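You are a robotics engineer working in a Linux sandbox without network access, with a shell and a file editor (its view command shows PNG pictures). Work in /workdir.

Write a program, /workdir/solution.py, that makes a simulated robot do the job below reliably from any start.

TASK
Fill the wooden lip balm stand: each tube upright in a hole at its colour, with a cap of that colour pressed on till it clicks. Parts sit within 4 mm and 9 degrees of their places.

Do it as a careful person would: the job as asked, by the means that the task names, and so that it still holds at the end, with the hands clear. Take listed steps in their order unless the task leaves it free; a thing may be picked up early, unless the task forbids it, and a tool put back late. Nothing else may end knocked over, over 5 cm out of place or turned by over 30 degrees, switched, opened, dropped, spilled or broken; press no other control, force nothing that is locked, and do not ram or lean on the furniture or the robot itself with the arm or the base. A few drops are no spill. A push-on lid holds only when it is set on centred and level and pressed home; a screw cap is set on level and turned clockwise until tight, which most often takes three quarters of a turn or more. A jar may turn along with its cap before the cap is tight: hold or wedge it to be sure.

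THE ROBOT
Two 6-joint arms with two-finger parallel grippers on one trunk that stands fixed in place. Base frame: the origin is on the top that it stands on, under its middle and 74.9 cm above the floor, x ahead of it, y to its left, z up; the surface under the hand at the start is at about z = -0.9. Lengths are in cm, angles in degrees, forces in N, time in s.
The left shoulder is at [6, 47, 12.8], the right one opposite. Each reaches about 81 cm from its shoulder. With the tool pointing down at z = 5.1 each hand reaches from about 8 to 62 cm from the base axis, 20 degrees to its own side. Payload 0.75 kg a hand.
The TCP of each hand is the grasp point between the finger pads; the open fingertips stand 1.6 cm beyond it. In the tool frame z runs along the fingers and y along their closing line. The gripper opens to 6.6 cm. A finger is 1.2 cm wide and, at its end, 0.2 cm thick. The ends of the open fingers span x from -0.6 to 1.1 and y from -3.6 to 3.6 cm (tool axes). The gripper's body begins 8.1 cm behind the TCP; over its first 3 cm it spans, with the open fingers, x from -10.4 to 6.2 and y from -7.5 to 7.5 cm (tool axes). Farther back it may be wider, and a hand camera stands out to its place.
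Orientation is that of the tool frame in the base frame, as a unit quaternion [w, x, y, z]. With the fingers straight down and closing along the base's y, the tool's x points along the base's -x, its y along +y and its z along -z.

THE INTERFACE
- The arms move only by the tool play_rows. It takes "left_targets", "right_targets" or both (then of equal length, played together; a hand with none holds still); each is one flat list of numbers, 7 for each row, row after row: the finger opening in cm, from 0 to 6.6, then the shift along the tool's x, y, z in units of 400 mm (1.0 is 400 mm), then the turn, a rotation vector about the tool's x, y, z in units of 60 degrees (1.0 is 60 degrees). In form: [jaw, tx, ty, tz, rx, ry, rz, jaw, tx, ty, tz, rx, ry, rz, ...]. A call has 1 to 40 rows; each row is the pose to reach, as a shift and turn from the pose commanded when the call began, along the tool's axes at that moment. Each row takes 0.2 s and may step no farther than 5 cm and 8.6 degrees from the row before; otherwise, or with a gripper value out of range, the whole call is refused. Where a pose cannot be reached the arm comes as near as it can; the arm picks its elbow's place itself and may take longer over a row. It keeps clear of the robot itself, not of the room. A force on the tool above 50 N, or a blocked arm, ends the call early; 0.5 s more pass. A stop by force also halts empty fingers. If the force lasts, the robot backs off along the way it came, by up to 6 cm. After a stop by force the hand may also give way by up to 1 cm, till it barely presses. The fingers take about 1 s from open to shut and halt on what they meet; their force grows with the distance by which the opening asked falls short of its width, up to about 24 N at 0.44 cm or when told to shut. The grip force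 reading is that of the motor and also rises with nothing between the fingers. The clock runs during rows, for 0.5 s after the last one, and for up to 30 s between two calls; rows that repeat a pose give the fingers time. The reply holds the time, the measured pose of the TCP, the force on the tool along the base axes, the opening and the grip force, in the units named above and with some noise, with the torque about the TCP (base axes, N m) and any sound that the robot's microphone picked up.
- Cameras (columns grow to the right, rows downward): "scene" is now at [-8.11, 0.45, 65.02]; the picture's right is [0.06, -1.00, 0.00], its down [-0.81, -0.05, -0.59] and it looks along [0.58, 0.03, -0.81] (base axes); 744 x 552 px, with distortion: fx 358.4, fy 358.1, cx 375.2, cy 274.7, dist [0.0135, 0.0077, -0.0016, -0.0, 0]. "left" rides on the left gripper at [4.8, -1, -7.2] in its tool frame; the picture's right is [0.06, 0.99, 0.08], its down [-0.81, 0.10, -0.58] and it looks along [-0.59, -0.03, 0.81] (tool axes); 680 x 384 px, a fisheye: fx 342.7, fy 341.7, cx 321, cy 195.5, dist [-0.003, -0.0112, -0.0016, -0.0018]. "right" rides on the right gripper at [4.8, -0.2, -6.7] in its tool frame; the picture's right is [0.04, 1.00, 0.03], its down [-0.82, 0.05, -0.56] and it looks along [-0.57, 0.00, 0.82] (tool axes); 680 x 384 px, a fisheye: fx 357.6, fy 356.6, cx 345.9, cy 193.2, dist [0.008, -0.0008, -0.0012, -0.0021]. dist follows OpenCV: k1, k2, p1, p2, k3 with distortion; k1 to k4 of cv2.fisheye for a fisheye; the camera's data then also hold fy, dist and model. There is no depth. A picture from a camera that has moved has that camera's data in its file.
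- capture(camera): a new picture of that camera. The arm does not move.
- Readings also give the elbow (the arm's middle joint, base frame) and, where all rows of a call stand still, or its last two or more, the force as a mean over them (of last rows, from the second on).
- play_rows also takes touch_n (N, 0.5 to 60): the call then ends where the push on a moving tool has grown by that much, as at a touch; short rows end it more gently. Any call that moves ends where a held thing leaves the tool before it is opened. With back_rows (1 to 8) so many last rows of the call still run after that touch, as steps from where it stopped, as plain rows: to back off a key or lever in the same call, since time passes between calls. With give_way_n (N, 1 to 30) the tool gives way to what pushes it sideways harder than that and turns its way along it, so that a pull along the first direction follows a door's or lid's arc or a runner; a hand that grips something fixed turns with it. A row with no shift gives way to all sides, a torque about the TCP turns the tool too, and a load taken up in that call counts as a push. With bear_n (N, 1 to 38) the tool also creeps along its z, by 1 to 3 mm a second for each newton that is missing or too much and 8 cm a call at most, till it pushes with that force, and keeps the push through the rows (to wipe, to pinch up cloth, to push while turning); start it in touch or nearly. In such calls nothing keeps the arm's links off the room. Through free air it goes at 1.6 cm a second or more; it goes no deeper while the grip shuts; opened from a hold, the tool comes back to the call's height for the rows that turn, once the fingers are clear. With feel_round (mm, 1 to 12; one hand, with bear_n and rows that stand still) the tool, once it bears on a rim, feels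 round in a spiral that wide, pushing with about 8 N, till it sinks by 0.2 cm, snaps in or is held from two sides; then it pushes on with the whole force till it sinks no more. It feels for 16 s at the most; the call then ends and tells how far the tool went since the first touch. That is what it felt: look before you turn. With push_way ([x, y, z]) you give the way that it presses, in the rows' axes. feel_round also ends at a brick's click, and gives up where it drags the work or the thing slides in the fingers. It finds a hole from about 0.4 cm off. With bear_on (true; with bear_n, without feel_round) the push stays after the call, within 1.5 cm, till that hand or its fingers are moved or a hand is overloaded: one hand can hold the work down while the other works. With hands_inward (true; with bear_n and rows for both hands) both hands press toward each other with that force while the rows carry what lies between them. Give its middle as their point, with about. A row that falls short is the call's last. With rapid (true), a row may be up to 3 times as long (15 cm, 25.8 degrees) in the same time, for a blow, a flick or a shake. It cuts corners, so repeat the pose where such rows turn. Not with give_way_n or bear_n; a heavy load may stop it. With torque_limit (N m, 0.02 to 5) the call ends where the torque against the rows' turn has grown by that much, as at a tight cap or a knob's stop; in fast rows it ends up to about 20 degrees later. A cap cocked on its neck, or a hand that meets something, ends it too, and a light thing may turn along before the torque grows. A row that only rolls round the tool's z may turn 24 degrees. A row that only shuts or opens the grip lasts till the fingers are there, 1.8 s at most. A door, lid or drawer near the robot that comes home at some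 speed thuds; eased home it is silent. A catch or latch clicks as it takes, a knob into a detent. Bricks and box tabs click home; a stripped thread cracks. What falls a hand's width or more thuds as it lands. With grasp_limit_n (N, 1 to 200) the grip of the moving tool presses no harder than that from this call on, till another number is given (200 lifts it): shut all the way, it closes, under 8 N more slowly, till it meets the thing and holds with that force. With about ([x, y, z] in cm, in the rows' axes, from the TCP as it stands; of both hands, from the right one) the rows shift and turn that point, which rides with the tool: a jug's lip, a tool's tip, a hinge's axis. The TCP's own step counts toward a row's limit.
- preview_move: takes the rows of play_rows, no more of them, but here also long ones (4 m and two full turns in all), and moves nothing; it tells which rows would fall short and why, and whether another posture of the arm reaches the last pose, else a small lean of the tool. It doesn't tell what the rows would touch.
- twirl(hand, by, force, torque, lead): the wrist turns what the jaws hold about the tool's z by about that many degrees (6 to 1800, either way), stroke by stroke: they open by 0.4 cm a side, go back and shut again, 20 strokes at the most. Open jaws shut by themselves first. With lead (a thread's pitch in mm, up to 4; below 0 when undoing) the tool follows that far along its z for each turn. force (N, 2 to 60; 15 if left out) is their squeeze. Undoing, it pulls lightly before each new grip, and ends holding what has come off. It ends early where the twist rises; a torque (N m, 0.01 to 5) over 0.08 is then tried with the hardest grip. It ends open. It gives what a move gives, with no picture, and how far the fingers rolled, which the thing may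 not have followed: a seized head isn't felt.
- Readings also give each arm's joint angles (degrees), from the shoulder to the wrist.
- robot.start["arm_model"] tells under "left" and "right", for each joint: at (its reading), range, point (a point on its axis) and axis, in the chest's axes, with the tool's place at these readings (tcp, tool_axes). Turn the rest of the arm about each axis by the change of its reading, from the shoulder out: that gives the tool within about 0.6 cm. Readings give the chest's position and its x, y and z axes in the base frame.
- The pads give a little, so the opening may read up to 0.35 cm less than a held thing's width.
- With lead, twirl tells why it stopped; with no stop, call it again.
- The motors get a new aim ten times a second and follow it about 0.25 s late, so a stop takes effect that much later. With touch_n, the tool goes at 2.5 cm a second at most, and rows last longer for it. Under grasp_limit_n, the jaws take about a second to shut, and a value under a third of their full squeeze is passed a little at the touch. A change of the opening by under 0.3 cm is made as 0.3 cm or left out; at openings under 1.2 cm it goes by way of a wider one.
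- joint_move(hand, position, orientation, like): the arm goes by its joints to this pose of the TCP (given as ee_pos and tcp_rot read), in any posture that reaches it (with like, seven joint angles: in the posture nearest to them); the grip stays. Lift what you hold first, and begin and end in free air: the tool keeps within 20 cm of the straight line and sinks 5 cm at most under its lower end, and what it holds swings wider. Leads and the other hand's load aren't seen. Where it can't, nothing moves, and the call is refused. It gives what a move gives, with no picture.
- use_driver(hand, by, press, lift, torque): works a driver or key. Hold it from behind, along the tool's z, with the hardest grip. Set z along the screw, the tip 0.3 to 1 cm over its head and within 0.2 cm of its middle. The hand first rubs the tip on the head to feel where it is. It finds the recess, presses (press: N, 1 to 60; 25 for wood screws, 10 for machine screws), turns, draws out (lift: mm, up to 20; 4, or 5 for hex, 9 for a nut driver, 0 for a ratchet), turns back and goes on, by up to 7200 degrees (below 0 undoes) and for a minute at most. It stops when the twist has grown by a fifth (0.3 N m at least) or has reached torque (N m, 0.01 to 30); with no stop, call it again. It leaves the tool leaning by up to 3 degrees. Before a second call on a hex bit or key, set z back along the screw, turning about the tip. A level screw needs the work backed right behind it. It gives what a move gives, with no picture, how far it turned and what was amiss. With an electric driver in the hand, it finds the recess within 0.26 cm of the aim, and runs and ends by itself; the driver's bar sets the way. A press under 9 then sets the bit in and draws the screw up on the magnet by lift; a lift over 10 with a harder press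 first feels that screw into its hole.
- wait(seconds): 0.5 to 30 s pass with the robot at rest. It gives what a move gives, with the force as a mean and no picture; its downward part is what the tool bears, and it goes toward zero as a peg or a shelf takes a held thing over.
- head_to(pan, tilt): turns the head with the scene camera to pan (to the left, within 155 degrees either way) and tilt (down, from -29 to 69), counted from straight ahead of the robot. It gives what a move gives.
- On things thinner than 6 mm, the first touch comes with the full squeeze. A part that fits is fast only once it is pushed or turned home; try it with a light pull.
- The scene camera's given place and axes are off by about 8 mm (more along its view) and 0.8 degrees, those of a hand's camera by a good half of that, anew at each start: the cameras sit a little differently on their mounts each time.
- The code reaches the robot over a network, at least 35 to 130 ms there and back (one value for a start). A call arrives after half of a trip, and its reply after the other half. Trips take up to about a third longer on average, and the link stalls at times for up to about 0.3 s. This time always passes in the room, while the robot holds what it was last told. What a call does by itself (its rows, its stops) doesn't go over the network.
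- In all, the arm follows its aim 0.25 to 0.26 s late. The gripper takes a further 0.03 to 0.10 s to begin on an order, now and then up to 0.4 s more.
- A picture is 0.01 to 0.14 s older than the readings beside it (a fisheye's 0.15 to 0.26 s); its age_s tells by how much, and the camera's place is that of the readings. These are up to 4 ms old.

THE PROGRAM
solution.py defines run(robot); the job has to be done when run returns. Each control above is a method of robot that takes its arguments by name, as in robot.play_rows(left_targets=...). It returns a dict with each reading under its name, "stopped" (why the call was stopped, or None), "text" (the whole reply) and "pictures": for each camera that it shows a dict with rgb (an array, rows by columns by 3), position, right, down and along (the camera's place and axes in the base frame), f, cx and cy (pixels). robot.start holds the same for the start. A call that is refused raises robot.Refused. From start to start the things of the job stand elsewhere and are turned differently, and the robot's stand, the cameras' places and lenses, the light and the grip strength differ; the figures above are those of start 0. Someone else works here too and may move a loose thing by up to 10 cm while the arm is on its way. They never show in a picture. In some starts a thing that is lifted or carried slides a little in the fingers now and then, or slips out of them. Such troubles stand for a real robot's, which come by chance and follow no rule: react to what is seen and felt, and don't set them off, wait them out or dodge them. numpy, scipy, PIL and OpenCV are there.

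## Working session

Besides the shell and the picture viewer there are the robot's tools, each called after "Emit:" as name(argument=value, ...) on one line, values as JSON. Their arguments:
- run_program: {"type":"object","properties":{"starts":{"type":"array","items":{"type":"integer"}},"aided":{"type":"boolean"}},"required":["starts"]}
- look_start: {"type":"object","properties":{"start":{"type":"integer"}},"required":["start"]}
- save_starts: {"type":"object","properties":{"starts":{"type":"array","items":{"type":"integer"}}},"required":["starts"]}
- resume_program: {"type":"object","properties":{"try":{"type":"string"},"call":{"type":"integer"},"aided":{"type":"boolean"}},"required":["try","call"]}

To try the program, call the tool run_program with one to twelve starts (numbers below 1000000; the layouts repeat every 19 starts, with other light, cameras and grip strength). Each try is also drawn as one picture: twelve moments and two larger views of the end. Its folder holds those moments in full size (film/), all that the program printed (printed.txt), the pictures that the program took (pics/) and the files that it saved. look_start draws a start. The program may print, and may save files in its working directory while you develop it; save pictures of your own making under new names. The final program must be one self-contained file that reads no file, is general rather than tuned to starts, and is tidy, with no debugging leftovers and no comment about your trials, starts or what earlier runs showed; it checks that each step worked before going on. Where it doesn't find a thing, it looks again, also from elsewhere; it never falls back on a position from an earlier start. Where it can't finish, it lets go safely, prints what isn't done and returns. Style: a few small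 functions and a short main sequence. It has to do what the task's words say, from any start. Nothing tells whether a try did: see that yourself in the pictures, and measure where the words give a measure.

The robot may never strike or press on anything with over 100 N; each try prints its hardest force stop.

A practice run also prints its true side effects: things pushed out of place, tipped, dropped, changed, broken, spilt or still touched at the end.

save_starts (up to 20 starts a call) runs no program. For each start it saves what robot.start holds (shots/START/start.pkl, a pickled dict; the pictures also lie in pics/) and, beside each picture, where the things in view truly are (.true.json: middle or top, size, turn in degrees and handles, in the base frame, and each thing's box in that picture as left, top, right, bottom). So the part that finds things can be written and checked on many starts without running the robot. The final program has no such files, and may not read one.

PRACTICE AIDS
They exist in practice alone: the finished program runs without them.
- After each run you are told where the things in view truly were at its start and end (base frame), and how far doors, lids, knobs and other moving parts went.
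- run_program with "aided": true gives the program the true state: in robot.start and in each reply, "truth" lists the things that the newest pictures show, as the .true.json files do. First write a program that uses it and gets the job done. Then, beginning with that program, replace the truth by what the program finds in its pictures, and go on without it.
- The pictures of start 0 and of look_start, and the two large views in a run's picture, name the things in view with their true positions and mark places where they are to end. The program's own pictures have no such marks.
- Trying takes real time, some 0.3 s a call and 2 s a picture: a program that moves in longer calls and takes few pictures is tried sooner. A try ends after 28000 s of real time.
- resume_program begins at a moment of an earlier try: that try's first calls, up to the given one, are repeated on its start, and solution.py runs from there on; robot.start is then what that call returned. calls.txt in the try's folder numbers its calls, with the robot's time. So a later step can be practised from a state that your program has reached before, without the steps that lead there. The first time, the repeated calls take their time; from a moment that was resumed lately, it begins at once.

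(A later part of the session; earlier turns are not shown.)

```bash
cd /workdir && ls . src dev runs && wc -l src/*.py dev/*.py && cat src/a_geometry.py src/b_view.py
```

```text
.:
dev
pics
runs
shots
solution.py
src
start0
v

dev:
b1.py
b2.py
col.py
core.py
e1.py
e2.py
e3.py
e4.py
e5.py
e6.py
e7.py
f1.py
f2.py
f3.py
g1.py
g2.py
k1.py
k2.py
lib0.py
mont.py
q1.py
q2.py
q3.py
rec.py
src_v1
t1.py
t10.py
t11.py
t12.py
t2.py
t3.py
t4.py
t5.py
t6.py
t7.py
t8.py
t9.py
vis0.py
wrap.py

runs:
002_start0
003_start0
004_start0
005_start2
005_start3
005_start4
006_start0
007_start0
008_start0

src:
a_geometry.py
b_view.py
c_stand.py
d_hand.py
e_parts.py
f_find.py
g_plan.py
h_job.py
    97 src/a_geometry.py
   146 src/b_view.py
    85 src/c_stand.py
   213 src/d_hand.py
    84 src/e_parts.py
    76 src/f_find.py
    63 src/g_plan.py
   195 src/h_job.py
    11 dev/b1.py
    68 dev/b2.py
    20 dev/col.py
    65 dev/core.py
    29 dev/e1.py
    27 dev/e2.py
    19 dev/e3.py
    12 dev/e4.py
    30 dev/e5.py
    17 dev/e6.py
    66 dev/e7.py
    14 dev/f1.py
    40 dev/f2.py
    29 dev/f3.py
    30 dev/g1.py
    23 dev/g2.py
    22 dev/k1.py
     9 dev/k2.py
    33 dev/lib0.py
    15 dev/mont.py
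     9 dev/q1.py
    14 dev/q2.py
     9 dev/q3.py
    15 dev/rec.py
    10 dev/t1.py
     5 dev/t10.py
     7 dev/t11.py
    19 dev/t12.py
    31 dev/t2.py
    26 dev/t3.py
    26 dev/t4.py
     6 dev/t5.py
    17 dev/t6.py
     6 dev/t7.py
    11 dev/t8.py
    14 dev/t9.py
    35 dev/vis0.py
    11 dev/wrap.py
  1809 total
"""Fill the lip balm stand: the left hand sets the tubes, the right hand presses the caps on.

Lengths are in cm and angles in degrees. Poses are 4 x 4 matrices in the base frame.
"""
import re
from collections import namedtuple

import cv2
import numpy as np
from scipy.spatial.distance import cdist
from scipy.spatial.transform import Rotation

UP = np.array([0.0, 0.0, 1.0])

# Hues as directions in the plane of log(red / green) and log(blue / green).
HUES = {"rose": 22, "violet": 70, "lime": -133, "mango": -60}

# The kit's proportions. Its actual size is measured on the stand.
PITCH, STAND_HEIGHT, HOLE_RADIUS = 4.6, 3.2, 0.82
LABEL_HALF_WIDTH, LABEL_SPANS = 1.82, ((-5.05, -3.51), (-1.01, 1.115))
LENGTH, RADIUS = {"tube": 6.27, "cap": 1.8}, {"tube": 0.755, "cap": 0.83}
NECK_LENGTH, NECK_RADIUS, BALM_RADIUS, WRAP_SPAN, CAP_BEVEL = 1.3, 0.66, 0.534, (1.475, 5.47), 0.05
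HOLES = np.array([[(row - 0.5) * PITCH, (1.5 - column) * PITCH, 0] for column in range(4) for row in range(2)])
# The stand, the tray and the work board as blocks in the stand's frame: middle, half sides and top.
BLOCKS = np.array([[-0.2, 0, 5.0, 10.3, 0], [-0.4, 24.8, 5.2, 9.7, -1.65], [5, 0, 16.2, 40, -STAND_HEIGHT]])
TABLE = -4.1
# How far a part goes into or over its seat.
OVERLAP = {"tube": 2.04, "cap": 1.28}

# The middle of the fingertips in the tool frame.
TIP = np.array([0.25, 0.0, 1.6])


# ---------------------------------------------------------------- geometry

def unit(v):
    return v / (np.linalg.norm(v, axis=-1, keepdims=True) + 1e-12)


def turn(vector):
    return Rotation.from_rotvec(vector, degrees=True).as_matrix()


def norm(v):
    return np.linalg.norm(v, axis=-1)


def frame(axes, origin):
    pose = np.eye(4)
    pose[:3, :3], pose[:3, 3] = axes, origin
    return pose


def apply(pose, points):
    return np.asarray(points) @ pose[:3, :3].T + pose[:3, 3]


def local(pose, points):
    return (np.asarray(points) - pose[:3, 3]) @ pose[:3, :3]


def nudge(pose, step):
    """The pose shifted by step[:3] and turned about its origin by step[3:]."""
    return frame(turn(step[3:]) @ pose[:3, :3], pose[:3, 3] + step[:3])


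def gap(start, goal):
    """The step that nudges start onto goal."""
    spin = Rotation.from_matrix(goal[:3, :3] @ start[:3, :3].T).as_rotvec(degrees=True)
    return np.r_[goal[:3, 3] - start[:3, 3], spin]


def shifted(pose, shift):
    return frame(pose[:3, :3], pose[:3, 3] + shift)


def tool_axes(heading, lean):
    """Fingers that point down, leaning toward the heading, and close on a level line."""
    return turn(heading * UP) @ turn([0, 180 - lean, 0])


def heading_of(v):
    return np.degrees(np.arctan2(v[1], v[0]))


def grid(xs, ys, zs):
    return np.stack(np.meshgrid(xs, ys, zs, indexing="ij"), axis=-1).squeeze().astype(float)


def cloud(xs, ys, zs):
    return grid(xs, ys, zs).reshape(-1, 3)


def wrap(angle):
    return (angle + 180) % 360 - 180


# ---------------------------------------------------------------- pictures

# Points on a thing's edges, each edge's direction, and what lies inside and outside of it.
# Seen from the camera, an edge runs anticlockwise round its inside.
Outline = namedtuple("Outline", "points along inside outside")


def edge(points, along, inside, outside):
    count = len(points)
    return Outline(points, np.broadcast_to(along, (count, 3)), np.full(count, inside), np.full(count, outside))


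def line(start, end, count, inside, outside):
    start, end = np.asarray(start, float), np.asarray(end, float)
    shares = np.linspace(0, 1, count + 2)[1:-1, None]
    return edge(start + shares * (end - start), unit(end - start), inside, outside)


def arc(centre, axis, first, radius, angles, inside, outside):
    angles = np.radians(angles)[:, None]
    spokes = np.cos(angles) * first + np.sin(angles) * np.cross(axis, first)
    return edge(centre + radius * spokes, np.cross(axis, spokes), inside, outside)


def join(outlines):
    return Outline(*map(np.concatenate, zip(*outlines)))


def placed(pose, outline):
    return outline._replace(points=apply(pose, outline.points), along=outline.along @ pose[:3, :3].T)


def white_of(rgb):
    """The colour that white has in a camera: that of its bright, nearly grey pixels."""
    pixels = cv2.blur(rgb.astype(np.float32), (3, 3)).reshape(-1, 3) + 4
    tint = np.linalg.norm(np.log(pixels[:, ::2] / pixels[:, 1:2]), axis=1)
    grey = pixels[(tint < 0.27) & (pixels.max(1) < 255)]
    white = np.median(grey[grey.mean(1) > np.percentile(grey.mean(1), 80)], axis=0)
    return white / white.mean()


class View:
    """A picture with its lens, its camera's pose and its colours."""

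    def __init__(self, picture, white):
        self.rgb = picture["rgb"].astype(np.float32)
        axes = np.column_stack([picture["right"], picture["down"], picture["along"]])
        self.pose = frame(Rotation.from_matrix(axes).as_matrix(), picture["position"])
        self.focus, self.centre = [picture["f"], picture["fy"]], [picture["cx"], picture["cy"]]
        self.dist, self.fisheye = np.array(picture["dist"], float), picture["model"] == "fisheye"
        smooth = (cv2.GaussianBlur(self.rgb, (0, 0), 0.8) + 4) / white
        red, blue = np.log(smooth[..., 0] / smooth[..., 1]), np.log(smooth[..., 2] / smooth[..., 1])
        hue, chroma, value = np.degrees(np.arctan2(blue, red)), np.hypot(red, blue), smooth.max(2)
        lit, light = value > 45, np.log(value)
        self.masks = {"any": value > 5, "lit": lit, "finger": value < 80, "white": lit & (chroma < 0.4), "grey": chroma < 0.4,
                      "wood": lit & (chroma > 0.13) & (abs(hue - HUES["mango"]) < 30), "hole": abs(hue - HUES["mango"]) < 45}
        self.strengths = {"hole": -0.4 * light, "finger": -0.6 * light}
        for name, at in HUES.items():
            self.masks[name + " part"] = (value > 18) & (chroma > 0.22) & (abs(wrap(hue - at)) < 34)
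            self.masks[name] = lit & (chroma > 0.24) & (abs(wrap(hue - at)) < 24)
            self.strengths[name] = chroma * np.cos(np.radians(hue - at))
        self.tones = np.dstack([red, blue, 0.7 * light])
        self.masks = {name: mask.astype(np.float32) for name, mask in self.masks.items()}
        self.hidden = np.zeros(value.shape, np.float32)

    def project(self, points, pose=None):
        seen = local(self.pose if pose is None else pose, points)
        off_axis = np.hypot(seen[..., 0], seen[..., 1]) + 1e-9
        angle = np.minimum(np.arctan2(off_axis, seen[..., 2]), 1.3)
        bent, terms = (angle, self.dist) if self.fisheye else (np.tan(angle), self.dist[:2])
        bent = bent * np.polyval([*terms[::-1], 1], bent ** 2)
        return seen[..., :2] * (bent / off_axis)[..., None] * self.focus + self.centre

    @staticmethod
    def sample(image, pixels):
        pixels = np.asarray(pixels, np.float32)
        grid = pixels if pixels.ndim == 3 else pixels[None]
        values = cv2.remap(np.asarray(image, np.float32), grid, None, cv2.INTER_LINEAR)
        return values if pixels.ndim == 3 else values[0]

    def cover(self, corners):
        """The pixels that a convex body covers."""
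        hull = cv2.convexHull(self.project(corners).round().astype(np.int32))
        return cv2.fillConvexPoly(np.zeros_like(self.hidden), hull, 1)

    def hide(self, bodies):
        self.hidden = self.hidden + sum(map(self.cover, bodies))
        return self

    def normals(self, outline, pose):
        along = self.project(outline.points + 0.01 * outline.along, pose) - self.project(outline.points, pose)
        return unit(along[:, ::-1] * [-1, 1])

    def find_edges(self, outline, pose, reach):
        """The picture's edges within reach pixels of an outline: places, normals and which were found."""
        pixels, normals = self.project(outline.points, pose), self.normals(outline, pose)
        steps = np.arange(-reach - 3, reach + 3.1, 0.5)
        probes = pixels[:, None] + steps[:, None] * normals[:, None]
        score = np.ones((len(pixels), len(steps) - 12))
        for name in set(outline.inside):
            own = outline.inside == name
            tones = self.sample(self.strengths.get(name, self.tones), probes[own])
            drop = tones[:, 3:-9] - tones[:, 9:-3]
            score[own] *= drop if name in self.strengths else np.linalg.norm(drop, axis=2)
            score[own] *= self.sample(self.masks[name], probes[own])[:, :-12]
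        for name in set(outline.outside):
            own = outline.outside == name
            score[own] *= self.sample(self.masks[name], probes[own])[:, 11:-1]
        best = (score * (1 - 0.5 * (steps[6:-6] / reach) ** 2)).argmax(1)
        each = np.arange(len(pixels))
        found = (score[each, best] > 0.12) & (best > 0) & (best < score.shape[1] - 1)
        colours = self.sample(self.rgb, probes)[each[:, None], best[:, None] + np.arange(1, 12)]
        rise = np.einsum("nkc,nc->nk", np.diff(colours, axis=1), colours[:, -1] - colours[:, 0]).clip(1e-3) ** 2
        offset = steps[best + 6] + rise @ (np.arange(10) - 4.5) / 2 / rise.sum(1)
        places = pixels + offset[:, None] * normals
        return places, normals, found & (self.sample(self.hidden, places + normals) == 0)


Fit = namedtuple("Fit", "values covariance matched")


def fit_edges(views, model, prior, covariance, reaches, start=None):
    """Lay model(view, values) = (outline, camera pose) onto the edges in the views, narrowing the search."""
    firmness, values = np.linalg.inv(covariance), np.array(prior if start is None else start, float)
    for reach in reaches:
        targets, normals, found = map(np.concatenate, zip(*[view.find_edges(*model(view, values), reach) for view in views]))

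        def misses(trial):
            shapes = [model(view, trial) for view in views]
            pixels = np.vstack([view.project(outline.points, pose) for view, (outline, pose) in zip(views, shapes)])
            return ((pixels - targets) * normals).sum(1)

        miss, step = misses(values), np.zeros(len(values))
        slopes = np.column_stack([(misses(values + small) - miss) / 1e-5 for small in 1e-5 * np.eye(len(values))])
        for scale in np.geomspace(reach, 0.6 + reach / 6, 8):
            trusted = slopes.T * found / (1 + ((miss + slopes @ step) / scale) ** 2) ** 2 / (1 + reach / 5) ** 2
            information = trusted @ slopes + firmness
            step = -np.linalg.solve(information, trusted @ miss + firmness @ (values - prior))
        values = values + step
    return Fit(values, np.linalg.inv(information), (found & (abs(misses(values)) < 1.2)).reshape(len(views), -1))


def spread(*deviations):
    return np.diag(np.square(np.hstack(deviations)))
```

```bash
cd /workdir && cat src/c_stand.py src/d_hand.py
```

```text
# ---------------------------------------------------------------- the stand

def stand_pose(place):
    """The pose, with its scale, of a stand at place = (x, y, height of its top, turn, size)."""
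    return frame(turn(place[3] * UP) * place[4], place[:3])


def label_corners(hole):
    (near, far), middle = LABEL_SPANS[hole % 2], HOLES[hole, 1]
    return np.array([[x, middle + side * LABEL_HALF_WIDTH, 0] for x, side in ((near, -1), (far, -1), (far, 1), (near, 1))])


def stand_outline(colours):
    edges = []
    for hole, colour in enumerate(colours):
        corners = label_corners(hole)
        edges += [line(corners[k - 1], corners[k], 5 if k % 2 else 9, colour, "wood") for k in range(4)]
        edges.append(arc(HOLES[hole], UP, [1, 0, 0], HOLE_RADIUS, np.arange(0, 360, 20), "hole", "wood"))
    return join(edges)


def search_stand(view, height):
    """The rough place of the stand in a picture, by its pattern of wood, labels and holes."""
    def grid(xs, ys):
        return np.dstack([*np.meshgrid(xs, ys, indexing="ij"), np.zeros((len(xs), len(ys)))])

    area, patch = grid(np.arange(8, 56, 0.25), np.arange(-32, 32, 0.25)), grid(*[np.arange(-12, 12.1, 0.25)] * 2)
    labels = view.masks["rose"] + view.masks["violet"] + view.masks["lime"]
    plan = view.sample(np.dstack([view.masks["wood"], labels]), view.project(area + height * UP))
    trials = []
    for heading in range(-45, 46, 3):
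        x, y = np.moveaxis(patch @ turn(heading * UP), 2, 0)[:2]
        body = (abs(x + 0.2) < 5) & (abs(y) < 10.2)
        label = (abs(y) < 2 * PITCH) & (abs(y % PITCH - PITCH / 2) < LABEL_HALF_WIDTH)
        label &= np.any([(near < x) & (x < far) for near, far in LABEL_SPANS], axis=0)
        rim = (abs(x + 0.2) < 6.5) & (abs(y) < 13) & (x > -5) & ~body
        pattern = np.dstack([(body & ~label) * 1.0 - rim, 3.0 * label - body - rim]).astype(np.float32)
        score = cv2.matchTemplate(plan, pattern, cv2.TM_CCORR)
        corner = area[np.unravel_index(score.argmax(), score.shape)]
        trials.append((score.max(), corner[0] + 12, corner[1] + 12, height, heading, 1))
    return np.array(max(trials)[1:])


def read_labels(view, place):
    """The colour of each hole."""
    inner = np.array([0.5 * label_corners(hole) + 0.5 * label_corners(hole).mean(0) for hole in range(8)])
    pixels = view.project(apply(stand_pose(place), inner))
    votes = [view.sample(view.masks[name] * view.strengths[name], pixels).mean(1) for name in HUES]
    return [list(HUES)[best] for best in np.argmax(votes, axis=0)]


class Stand:
    """The stand's place, the colours of its holes, and the parts that have been set into it."""

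    def __init__(self, view):
        rough = search_stand(view, STAND_HEIGHT + 0.3)
        self.colours = read_labels(view, rough)
        self.outline = stand_outline(self.colours)
        fit = fit_edges([view], lambda _, place: (placed(stand_pose(place), self.outline), view.pose),
                        rough, spread(1, 1, 0.01, 3, 0.04), (5, 3, 2))
        self.place, self.seen = fit.values, fit.matched.mean()
        self.parts = {}

    @property
    def size(self):
        return self.place[4]

    def point(self, points):
        return apply(stand_pose(self.place), points)

    def within(self, points):
        return apply(np.linalg.inv(stand_pose(self.place)), points)

    def ground(self, points):
        """The height of the surface under each point."""
        inside = (abs(self.within(points)[..., None, :2] - BLOCKS[:, :2]) < BLOCKS[:, 2:4]).all(-1)
        return self.place[2] + self.size * np.where(inside, BLOCKS[:, 4], TABLE).max(-1)

    def distance(self, points):
        """How far each point is from the stand, the tray, the board and the table."""
        points = self.within(points)
        beside, above = norm(np.maximum(abs(points[:, None, :2] - BLOCKS[:, :2]) - BLOCKS[:, 2:4], 0)), points[:, 2:] - BLOCKS[:, 4]
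        return np.minimum(np.where(beside > 0, np.hypot(beside, above.clip(0)), above).min(1), points[:, 2] - TABLE)


# ---------------------------------------------------------------- the hands

# How far each joint trails its command (degrees), and how stiffly it is held (N m / rad).
PLAY = np.array([0.25, 0.55, 0.45, 0.06, 0.08, 0])
STIFFNESS = np.array([120, 255, 220, 150, 150, 100])
WIDE, AJAR = 6.6, 3.2


def finger_outline(opening):
    """The edges of the wide open fingers' ends in the tool frame."""
    edges = []
    for side in (-1, 1):
        corners = np.array([[1.25, 1.07, -3], [0.5, 0.16, 0], [0.5, 0, 0], [-0.5, 0, 0], [-1.5, 0.185, -4]])
        corners = (corners + [0, opening / 2, 0]) * [1, side, 1] + TIP
        for first, count in ((0, 14), (2, 8), (3, 20)):
            edges.append(line(*corners[first:first + 2][::side], count, "finger", "lit"))
    return join(edges)


def finger_corners(opening, side):
    """The corners of a finger in the tool frame: four at its tip and four near its root."""
    return TIP + np.array([[x * half, side * (opening / 2 + y), -back] for back, half, ys in
                           ((0, 0.5, (0, 0.16)), (6, 2.0, (0.28, 2.2))) for x in (-1, 1) for y in ys])


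class Arm:
    """An arm's geometry. Its angles are those of waist, shoulder, elbow and the wrist's roll, bend and spin."""

    def __init__(self, start, side):
        model, chest = start["arm_model"][side], frame(np.transpose(start["chest axes"]), start["chest position"])
        joints = apply(chest, [model["point"][1], model["point"][3], model["point"][5], model["tcp"]])
        self.shoulder, (self.upper, self.fore, self.tool) = joints[0], norm(np.diff(joints, axis=0))

    @staticmethod
    def axes(waist, shoulder=0, elbow=0, roll=0, bend=0, spin=0):
        arm, wrist = Rotation.from_euler("ZYZ", [[waist, shoulder + elbow, 0], [roll, bend, spin]], degrees=True).as_matrix()
        return arm @ wrist

    def angles(self, pose):
        span = apply(pose, -self.tool * UP) - self.shoulder
        links, reach = np.array([self.upper, self.fore]), norm(span)
        corners = np.degrees(np.arccos(np.clip((links ** 2 + reach ** 2 - links[::-1] ** 2) / (2 * links * reach), -1, 0.999)))
        arm = [heading_of(span), np.degrees(np.arccos(span[2] / reach)) - corners[0], corners.sum()]
        return np.r_[arm, Rotation.from_matrix(self.axes(*arm).T @ pose[:3, :3]).as_euler("ZYZ", degrees=True)]

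    def slopes(self, pose):
        """The tool's step for a degree of each joint."""
        angles = self.angles(pose)
        upper, fore = self.axes(*angles[:2]), self.axes(*angles[:4])
        elbow, wrist = self.shoulder + self.upper * upper[:, 2], apply(pose, -self.tool * UP)
        hinges = np.array([UP, upper[:, 1], upper[:, 1], fore[:, 2], fore[:, 1], pose[:3, 2]])
        levers = pose[:3, 3] - [self.shoulder, self.shoulder, elbow, wrist, wrist, wrist]
        return np.hstack([np.radians(np.cross(hinges, levers)), hinges]).T

    def strain(self, pose):
        """How awkward a pose is: 0 at ease, over 1 out of reach."""
        low, high = np.array([[-150, -45, 34, -135, 15, -165], [150, 75, 148, 135, 120, 165]])
        shares = (2 * self.angles(pose) - low - high) / (high - low)
        return (0.9 * shares ** 8 + 0.1 * shares ** 2).max()

    def path(self, start, goal, pace):
        """Poses along a straight line, turning the way that the joints can follow."""
        first, last, step = self.angles(start), self.angles(goal), gap(start, goal)
        count = int(max(norm(step[:3]) / pace, norm(step[3:]) / 6)) + 1
        while True:
            poses = [frame(self.axes(*first + share * (last - first)), start[:3, 3] + share * step[:3])
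                     for share in np.linspace(0, 1, count + 1)]
            if max(norm(gap(a, b)[3:]) for a, b in zip(poses, poses[1:])) < 6.2:
                return poses[1:]
            count += 1 + count // 8


class Mishap(Exception):
    """A step did not work."""


class Hand:
    """A gripper whose pose errors are learnt, in a Kalman filter, from its pictures of the stand."""

    def __init__(self, robot, side, stand):
        self.robot, self.side, self.stand, self.state = robot, side, stand, robot.start
        self.arm, self.sign = Arm(robot.start, side), 1 if side == "left" else -1
        self.aim, self.slack, self.jaw, self.clicked = self.read(), np.zeros(6), WIDE, False
        self.white = white_of(robot.start["pictures"][side]["rgb"])
        self.mount = self.told_mount = np.linalg.inv(self.read()) @ View(robot.start["pictures"][side], self.white).pose
        # Errors of the base pose, the joint zeros and the camera's turn, and the size of the kit.
        self.errors = np.r_[np.zeros(15), stand.size]
        self.doubt = spread(1.5, 1.5, 1.5, 0.4, 0.4, 1, 1.5, 1, 1, 4, 3, 3, 0.4, 0.4, 0.4, 0.03)
        self.unexplained = np.zeros(6)

    def reading(self, name):
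        return np.array(self.state[f"{self.side}_{name}"])

    def read(self):
        return frame(Rotation.from_quat(np.roll(self.reading("tcp_rot"), -1)).as_matrix(), self.reading("ee_pos"))

    def effects(self, pose):
        """How each error moves the tool at this pose."""
        return np.hstack([np.eye(6), self.arm.slopes(pose), np.vstack([np.zeros((3, 3)), pose[:3, :3]]), np.zeros((6, 1))])

    def error(self, pose):
        return self.effects(pose) @ self.errors + self.unexplained

    def pose(self):
        return nudge(self.read(), self.error(self.read()))

    def as_read(self, pose):
        return nudge(pose, -self.error(nudge(pose, -self.error(pose))))

    def fingers(self):
        return [apply(self.pose(), finger_corners(self.reading("opening"), side)) for side in (-1, 1)]

    def capture(self):
        return View(self.robot.capture(camera=self.side)["pictures"][self.side], self.white)

    def find_mount(self):
        """Find where the camera sits on the gripper, by its picture of the open fingers."""
        outline = finger_outline(WIDE)
        fit = fit_edges([self.capture()], lambda _, step: (outline, nudge(self.told_mount, step)),
                        np.zeros(6), spread(0.4, 0.3, 0.5, 0.35, 0.35, 0.35), (40, 25, 12, 6, 3, 3))
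        self.mount = nudge(self.told_mount, fit.values)
        return fit.matched.mean() > 0.6

    def look(self, search=False):
        """A picture with the camera's true pose; what it shows of the stand refines the errors."""
        view, stand = self.capture(), self.stand
        read = view.pose @ np.linalg.inv(self.told_mount)
        effects = np.vstack([self.effects(read), np.eye(16)[15]])
        start = expected = effects @ self.errors
        doubt = effects @ self.doubt @ effects.T + spread(0.08, 0.08, 0.08, 0.2, 0.2, 0.2, 1e-4)
        if search:
            view.pose = nudge(read, expected[:6]) @ self.mount
            seen = np.r_[search_stand(view, stand.place[2])[:4], stand.size]
            tool = stand_pose(stand.place) @ np.linalg.inv(stand_pose(seen)) @ nudge(read, expected[:6])
            start = np.r_[gap(read, tool), expected[6]]

        def model(_, values):
            return placed(stand_pose(np.r_[stand.place[:4], values[6]]), stand.outline), nudge(read, values[:6]) @ self.mount

        fit = fit_edges([view], model, expected, doubt, (20, 12, 7, 4, 3) if search else (10, 6, 3, 2), start)
        view.stand_edges, self.unexplained = fit.matched.sum(), np.zeros(6)
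        if view.stand_edges >= 40:
            gain = self.doubt @ effects.T @ np.linalg.inv(doubt)
            self.errors = self.errors + gain @ (fit.values - expected)
            self.doubt = self.doubt - gain @ (doubt - fit.covariance) @ gain.T
            self.doubt[:6, :6] += spread(0.03, 0.03, 0.03, 0.04, 0.04, 0.04)
            stand.place[4], self.unexplained = self.errors[15], (fit.values - effects @ self.errors)[:6]
        view.pose = nudge(read, self.error(read)) @ self.mount
        return view.hide(self.fingers())

    def play(self, aims):
        """Run the readings through these aims, one a row, leading each moving joint by its play."""
        origin, rows = nudge(self.aim, self.arm.slopes(self.aim) @ self.slack), []
        angles = [self.arm.angles(aim) for aim in [self.aim] * 3 + aims]
        for self.aim, earlier, now in zip(aims, angles, angles[3:]):
            self.slack = np.clip(6 * (now - earlier), -PLAY, PLAY)
            shift, spin = gap(origin, nudge(self.aim, self.arm.slopes(self.aim) @ self.slack)).reshape(2, 3) @ origin[:3, :3]
            rows += [self.jaw, *(shift / 40).tolist(), *(spin / 60).tolist()]
        self.state = self.robot.play_rows(**{f"{self.side}_targets": rows})
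        self.clicked |= bool(re.search("heard:.*(snap|click)", self.state["text"]))
        if self.state["stopped"]:
            self.aim = self.read()
            raise Mishap(self.state["stopped"])

    def move(self, *poses, pace=3.0):
        """Go through free air along straight lines, and come to rest gently."""
        aims = [self.aim]
        for pose in poses:
            aims += self.arm.path(aims[-1], self.as_read(pose), pace)
        aims[-1:] = [nudge(aims[-1], share * gap(aims[-1], aims[-2])) for share in (0.3, 0, 0, 0, 0)]
        for first in range(1, len(aims), 40):
            self.play(aims[first:first + 40])
        self.aim = self.read()

    def aloft(self, pose):
        return shifted(pose, max(self.stand.place[2] + 12 - pose[2, 3], 0) * UP)

    def travel(self, pose):
        """Rise clear of everything, cross over and come down to a pose."""
        self.move(self.aloft(self.pose()), self.aloft(pose), pose)

    def lower(self, pose, point=TIP, step=0.6, within=0.05):
        """Ease a point of the tool down to its place in a pose; false if something is in the way.

        The wrist does the steering, as it has far less play than the other joints.
        """
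        goal, last = apply(self.as_read(pose), point), 0
        while last < 4:
            miss, along = goal - apply(self.read(), point), self.aim[:3, 2]
            if miss[2] > -0.08 and norm(miss[:2]) < within:
                break
            if self.read()[2, 3] - self.aim[2, 3] > 0.4:
                return False
            sideways = 0.8 * np.clip(miss[:2], -0.3, 0.3)
            swing = np.r_[sideways, -sideways @ along[:2] / along[2]] / (self.arm.tool + point[2])
            sink = np.clip(miss[2] - self.arm.tool * swing[2], -step, 0)
            self.play([nudge(self.aim, np.r_[self.arm.tool * swing + sink * UP, np.degrees(np.cross(along, swing))])])
            last += miss[2] > -0.08
        return True

    def push(self, start, force):
        """Lead the aim beyond a pose in touch so that the soft joints press straight down with this force."""
        slopes = self.arm.slopes(start)
        torques = -force * np.degrees(slopes[2]) / 100
        aims = self.arm.path(self.aim, nudge(start, slopes @ np.degrees(torques / STIFFNESS)), 0.5)
        self.play(aims + aims[-1:])

    def grip(self, opening):
        self.jaw = opening
        self.play([self.aim] * 3)
        return self.reading("opening")
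```

```bash
cd /workdir && cat src/e_parts.py src/f_find.py src/g_plan.py
```

```text
# ---------------------------------------------------------------- tubes and caps

# A part's pose has its origin in the middle of its top and its z up its axis.
# Its kind is "tube", "cap" or "hole"; a sunk tube has its foot hidden in a hole.
Part = namedtuple("Part", "kind colour pose size sunk", defaults=[True])


def spine(part, shares):
    """Points on a part's axis, from its top (0) to its foot (1)."""
    return apply(part.pose, np.multiply.outer(shares, -LENGTH[part.kind] * part.size * UP))


def middle(part):
    return spine(part, 0.5)


def centred(part, axes, point):
    return part._replace(pose=frame(axes, point + axes[:, 2] * LENGTH[part.kind] * part.size / 2))


def ring(part, share, radius):
    return arc(spine(part, share), part.pose[:3, 2], part.pose[:3, 0], radius * part.size, np.arange(0, 360, 20), "", "").points


def hull(part, margin):
    spare = margin / LENGTH[part.kind]
    return np.vstack([ring(part, share, RADIUS[part.kind] + margin) for share in (-spare, 1 + spare)])


def flanks(eye, radius, top, bottom, count, inside):
    """The two sides of an upright cylinder between two depths."""
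    half_angle, edges = np.degrees(np.arccos(radius / max(norm(eye[:2]), 1.5 * radius))), []
    for side in (-1, 1):
        rib = turn((heading_of(eye) + side * half_angle) * UP)[:, 0] * radius
        edges.append(line(*[rib - bottom * UP, rib - top * UP][::side], count, inside, "any"))
    return join(edges)


def rim(eye, radius, depth, inside, upper, near=True):
    """The near or far half of an upright cylinder's upper or lower rim."""
    facing = unit(eye * [1, 1, 0]) * (1 if near else -1)
    return arc(-depth * UP, -UP if upper == near else UP, facing, radius, np.linspace(-70, 70, 13), inside, "any")


def part_outline(part, eye):
    pose = frame(part.pose[:3, :3] * part.size, part.pose[:3, 3])
    eye, colour = local(part.pose, eye) / part.size, part.colour + " part"
    if part.kind == "hole":
        return placed(pose, arc(0, UP, [1, 0, 0], HOLE_RADIUS, np.arange(0, 360, 12), "hole", "wood"))
    if part.kind == "cap":
        radius, length, above = RADIUS["cap"], LENGTH["cap"], eye[2] > 0
        return placed(pose, join([rim(eye, radius - CAP_BEVEL, 0, colour, upper=True, near=not above),
                                  flanks(eye, radius, CAP_BEVEL, length, 12, colour),
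                                  rim(eye, radius, length, colour, upper=False, near=eye[2] > -length)]))
    radius, (top, bottom) = RADIUS["tube"], WRAP_SPAN
    edges = [arc(0, UP, [1, 0, 0], BALM_RADIUS, np.arange(0, 360, 18), colour, "grey"),
             flanks(eye, NECK_RADIUS, 0.15, NECK_LENGTH - 0.2, 9, "white"),
             rim(eye, radius, top, colour, upper=True), flanks(eye, radius, top, 4, 10, colour)]
    if not part.sunk:
        edges += [flanks(eye, radius, 4, bottom, 6, colour), rim(eye, radius, bottom, colour, upper=False),
                  flanks(eye, radius, bottom, LENGTH["tube"], 4, "white"), rim(eye, radius, LENGTH["tube"], "white", upper=False)]
    return placed(pose, join(edges))


def fit_parts(views, parts, doubts, reaches):
    """The parts as the views show them, and the share of each one's outline that each view confirms.

    The doubts are those of each part's place and tilt. Every camera but the first may shift a little.
    """
    count = len(parts)

    def moved(values):
        return [part._replace(pose=nudge(part.pose, step)) for part, step in zip(parts, values[:6 * count].reshape(-1, 6))]

    def model(view, values):
        camera = shifted(view.pose, np.r_[0, 0, 0, values[6 * count:]].reshape(-1, 3)[views.index(view)])
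        return join([part_outline(part, camera[:3, 3]) for part in moved(values)]), camera

    covariance = spread(*[np.repeat(doubt, 3) for doubt in doubts], np.full(3 * len(views) - 3, 0.05))
    fit = fit_edges(views, model, np.zeros(len(covariance)), covariance, reaches)
    ends = np.cumsum([len(part_outline(part, views[0].pose[:3, 3]).points) for part in parts])
    return moved(fit.values), [matched.mean(1) for matched in np.split(fit.matched, ends[:-1], axis=1)]


# ---------------------------------------------------------------- finding loose parts

def loose_colour(view, stand, colour):
    """The pixels of a colour that belong neither to the stand nor to what is set in it."""
    known = [hull(part, 0.25) for part in stand.parts.values() if part.colour == colour]
    known += [stand.point(label_corners(hole)) for hole in range(8) if stand.colours[hole] == colour]
    corners = np.r_[BLOCKS[0, :2], 0] + cloud([-1, 1], [-1, 1], [0, -1]) * np.r_[BLOCKS[0, 2:4], STAND_HEIGHT]
    top = view.cover(stand.point(corners[::2]))
    cover = view.cover(stand.point(corners)) - top + sum(map(view.cover, known))
    cover = cv2.dilate(cover, np.ones((5, 5)))
    if colour == "mango" and top.any():
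        cover += cv2.dilate(top, np.ones((5, 5))) * (view.strengths[colour] < np.median(view.strengths[colour][top > 0]) + 0.4)
    return view.masks[colour + " part"] * (cover + view.hidden == 0)


def spot_parts(view, stand):
    """The loose parts in a picture, roughly: standing tubes as such, and every other patch of colour as a cap."""
    tops = stand.point(grid(np.arange(-21, 20.5, 0.25), np.arange(-50, 50, 0.25), 3.45))
    facing = unit((view.pose[:3, 3] - tops) * [1, 1, 0]) * RADIUS["tube"]
    balm, (neck, *wraps) = view.project(tops), [view.project(tops + facing - depth * UP) for depth in (0.7, 2.2, 3.3, 4.4)]
    middles = {"tube": tops - LENGTH["tube"] / 2 * UP, "cap": np.dstack([tops[..., :2], stand.ground(tops) + 0.85])}
    low, light = view.project(middles["cap"]), view.tones[..., 2]
    bright = view.sample(light, neck) > view.sample(light, wraps[0])

    def smooth(plan, width):
        return cv2.GaussianBlur(plan, (0, 0), width)

    def tube_score(mask):
        wrap_share = np.mean([smooth(view.sample(mask, pixels), 1) for pixels in wraps], axis=0)
        return smooth(wrap_share ** 2 * view.sample(mask, balm) * view.sample(view.masks["white"], neck) * bright, 1.3)

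    def cap_score(mask):
        plan = view.sample(mask, low)
        return smooth(plan, 2.6) - cv2.blur(plan, (33, 33)) - 0.22

    parts = []
    for colour in HUES:
        mask = loose_colour(view, stand, colour)
        for kind, rate in (("tube", tube_score), ("cap", cap_score)):
            for _ in range(4):
                score = rate(mask)
                if score.max() < 0.17:
                    break
                parts.append(centred(Part(kind, colour, None, stand.size), np.eye(3), middles[kind].reshape(-1, 3)[score.argmax()]))
                mask = mask * (1 - view.cover(hull(parts[-1], 0.5)))
    return parts


def search_part(views, part, shifts):
    """The evidence for a part at the best of these shifts, and the part shifted there."""
    evidence = 0
    for view in views:
        outline = part_outline(part, view.pose[:3, 3])
        pixels, normals = view.project(shifts[:, None] + outline.points), view.normals(outline, view.pose)
        for name in set(outline.inside):
            own = outline.inside == name
            inner, outer = pixels[:, own] - 3 * normals[own], pixels[:, own] + 3 * normals[own]
            contrast = norm(view.sample(view.tones, inner) - view.sample(view.tones, outer))
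            votes = view.sample(view.masks[name], inner) * np.minimum(contrast / 0.3, 1) - 0.45
            evidence = evidence + (votes * (view.sample(view.hidden, inner) == 0)).sum(1)
    return evidence.max(), part._replace(pose=shifted(part.pose, shifts[evidence.argmax()]))


def likeliest(views, parts, shifts):
    return [part for _, part in sorted((search_part(views, part, shifts) for part in parts), key=lambda found: -found[0])]


def recognise(view, rough, stand):
    """The part that a close picture shows near a rough one, in whatever posture; None if there is none."""
    steps = np.arange(-1.6, 1.7, 0.16)
    part = likeliest([view], [rough], cloud(steps, steps, 0))[0]
    (part,), (shown,) = fit_parts([view], [part], [(0.3, 1)], (8, 5, 3))
    TRACE("recognise", part.kind, part.colour, middle(part) - middle(rough), shown)
    return part if shown[0] > 0.3 else None


# ---------------------------------------------------------------- choosing a grip

GRIP_DEPTH = {"tube": 2.1, "cap": 0.5}
HEADINGS = range(-180, 180, 15)
LEANS = (15, 20, 25, 30, 35, 40)
BODY = np.vstack([cloud(np.linspace(-10.4, 6.2, 12), (-3, -1, 1, 3), (-8.1, -11)), cloud((3.6, 5, 6.2), (-2, 0, 2), -7),
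                  cloud((-3, 0, 3), np.linspace(-7.5, 7.5, 11), (-8.1, -11)), cloud((-5, 0, 5), (-4, 0, 4), (-15, -19, -23))])

# The tool's poses in a part's frame, for picking it up and for putting it at its goal.
Plan = namedtuple("Plan", "cost pick put goal")


def gripper_points(opening):
    corners = np.array([finger_corners(opening, side) for side in (-1, 1)])
    return np.vstack([np.linspace(corners[:, :4], corners[:, 4:], 9).reshape(-1, 3), BODY])


def grip_on(kind, heading, lean):
    axes = tool_axes(heading, lean)
    return frame(axes, -GRIP_DEPTH[kind] * UP - axes @ (TIP - (0.6 if 0 <= lean <= 40 else 0.3) * UP))


def trouble(hand, pose, others):
    """How strained and how cramped the hand is in a pose; infinite if it cannot be there."""
    strain = max(hand.arm.strain(pose), hand.arm.strain(hand.aloft(pose)))
    if strain > 1:
        return np.inf
    points = apply(pose, gripper_points(AJAR))
    room = np.array([hand.stand.distance(points).min(), cdist(points, others).min(initial=9) - RADIUS["cap"]])
    return strain + np.exp(-room / 0.35).sum() if room.min() > 0.1 else np.inf


def choose_plan(hand, part, goals, others, leans):
    """The easiest way to bring a part to one of the goals; None if there is none."""
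    def easiest(pose, lean):
        grips = [grip_on(part.kind, heading, lean) for heading in HEADINGS]
        costs = [trouble(hand, pose @ grip, others) for grip in grips]
        askew = [wrap(heading_of(-(pose @ grip)[:3, 0]) + 60 * hand.sign) for grip in grips]
        costs += np.square(askew) / (120 if pose is not part.pose else 400) ** 2
        return costs.min(), grips[costs.argmin()]

    plans = []
    for lean in leans:
        picking, pick = easiest(part.pose, lean)
        for goal in goals if picking < np.inf else []:
            putting, put = easiest(goal, lean)
            plans.append(Plan(picking + putting + ((abs(lean) - 20) / 60) ** 2, pick, put, goal))
    return min((plan for plan in plans if plan.cost < np.inf), key=lambda plan: plan.cost, default=None)


def watch_pose(watcher, work):
    """A pose from which a hand's camera sees the other hand at work, from the side and clear of it."""
    worker = apply(work, gripper_points(AJAR))
    worker = np.vstack([worker + rise * UP for rise in (0, 3, 6, 9)])
    for distance in (12, 14, 16, 19):
        for heading in (45, 65, 85, 105):
            axes = tool_axes(-heading * watcher.sign, 45)
            pose = frame(axes, np.r_[work[:2, 3] - distance * unit(axes[:2, 2]), watcher.stand.place[2] + 9.5])
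            if watcher.arm.strain(pose) < 1 and cdist(apply(pose, gripper_points(WIDE)), worker).min() > 3.5:
                return pose
    raise Mishap("no room to watch")
```

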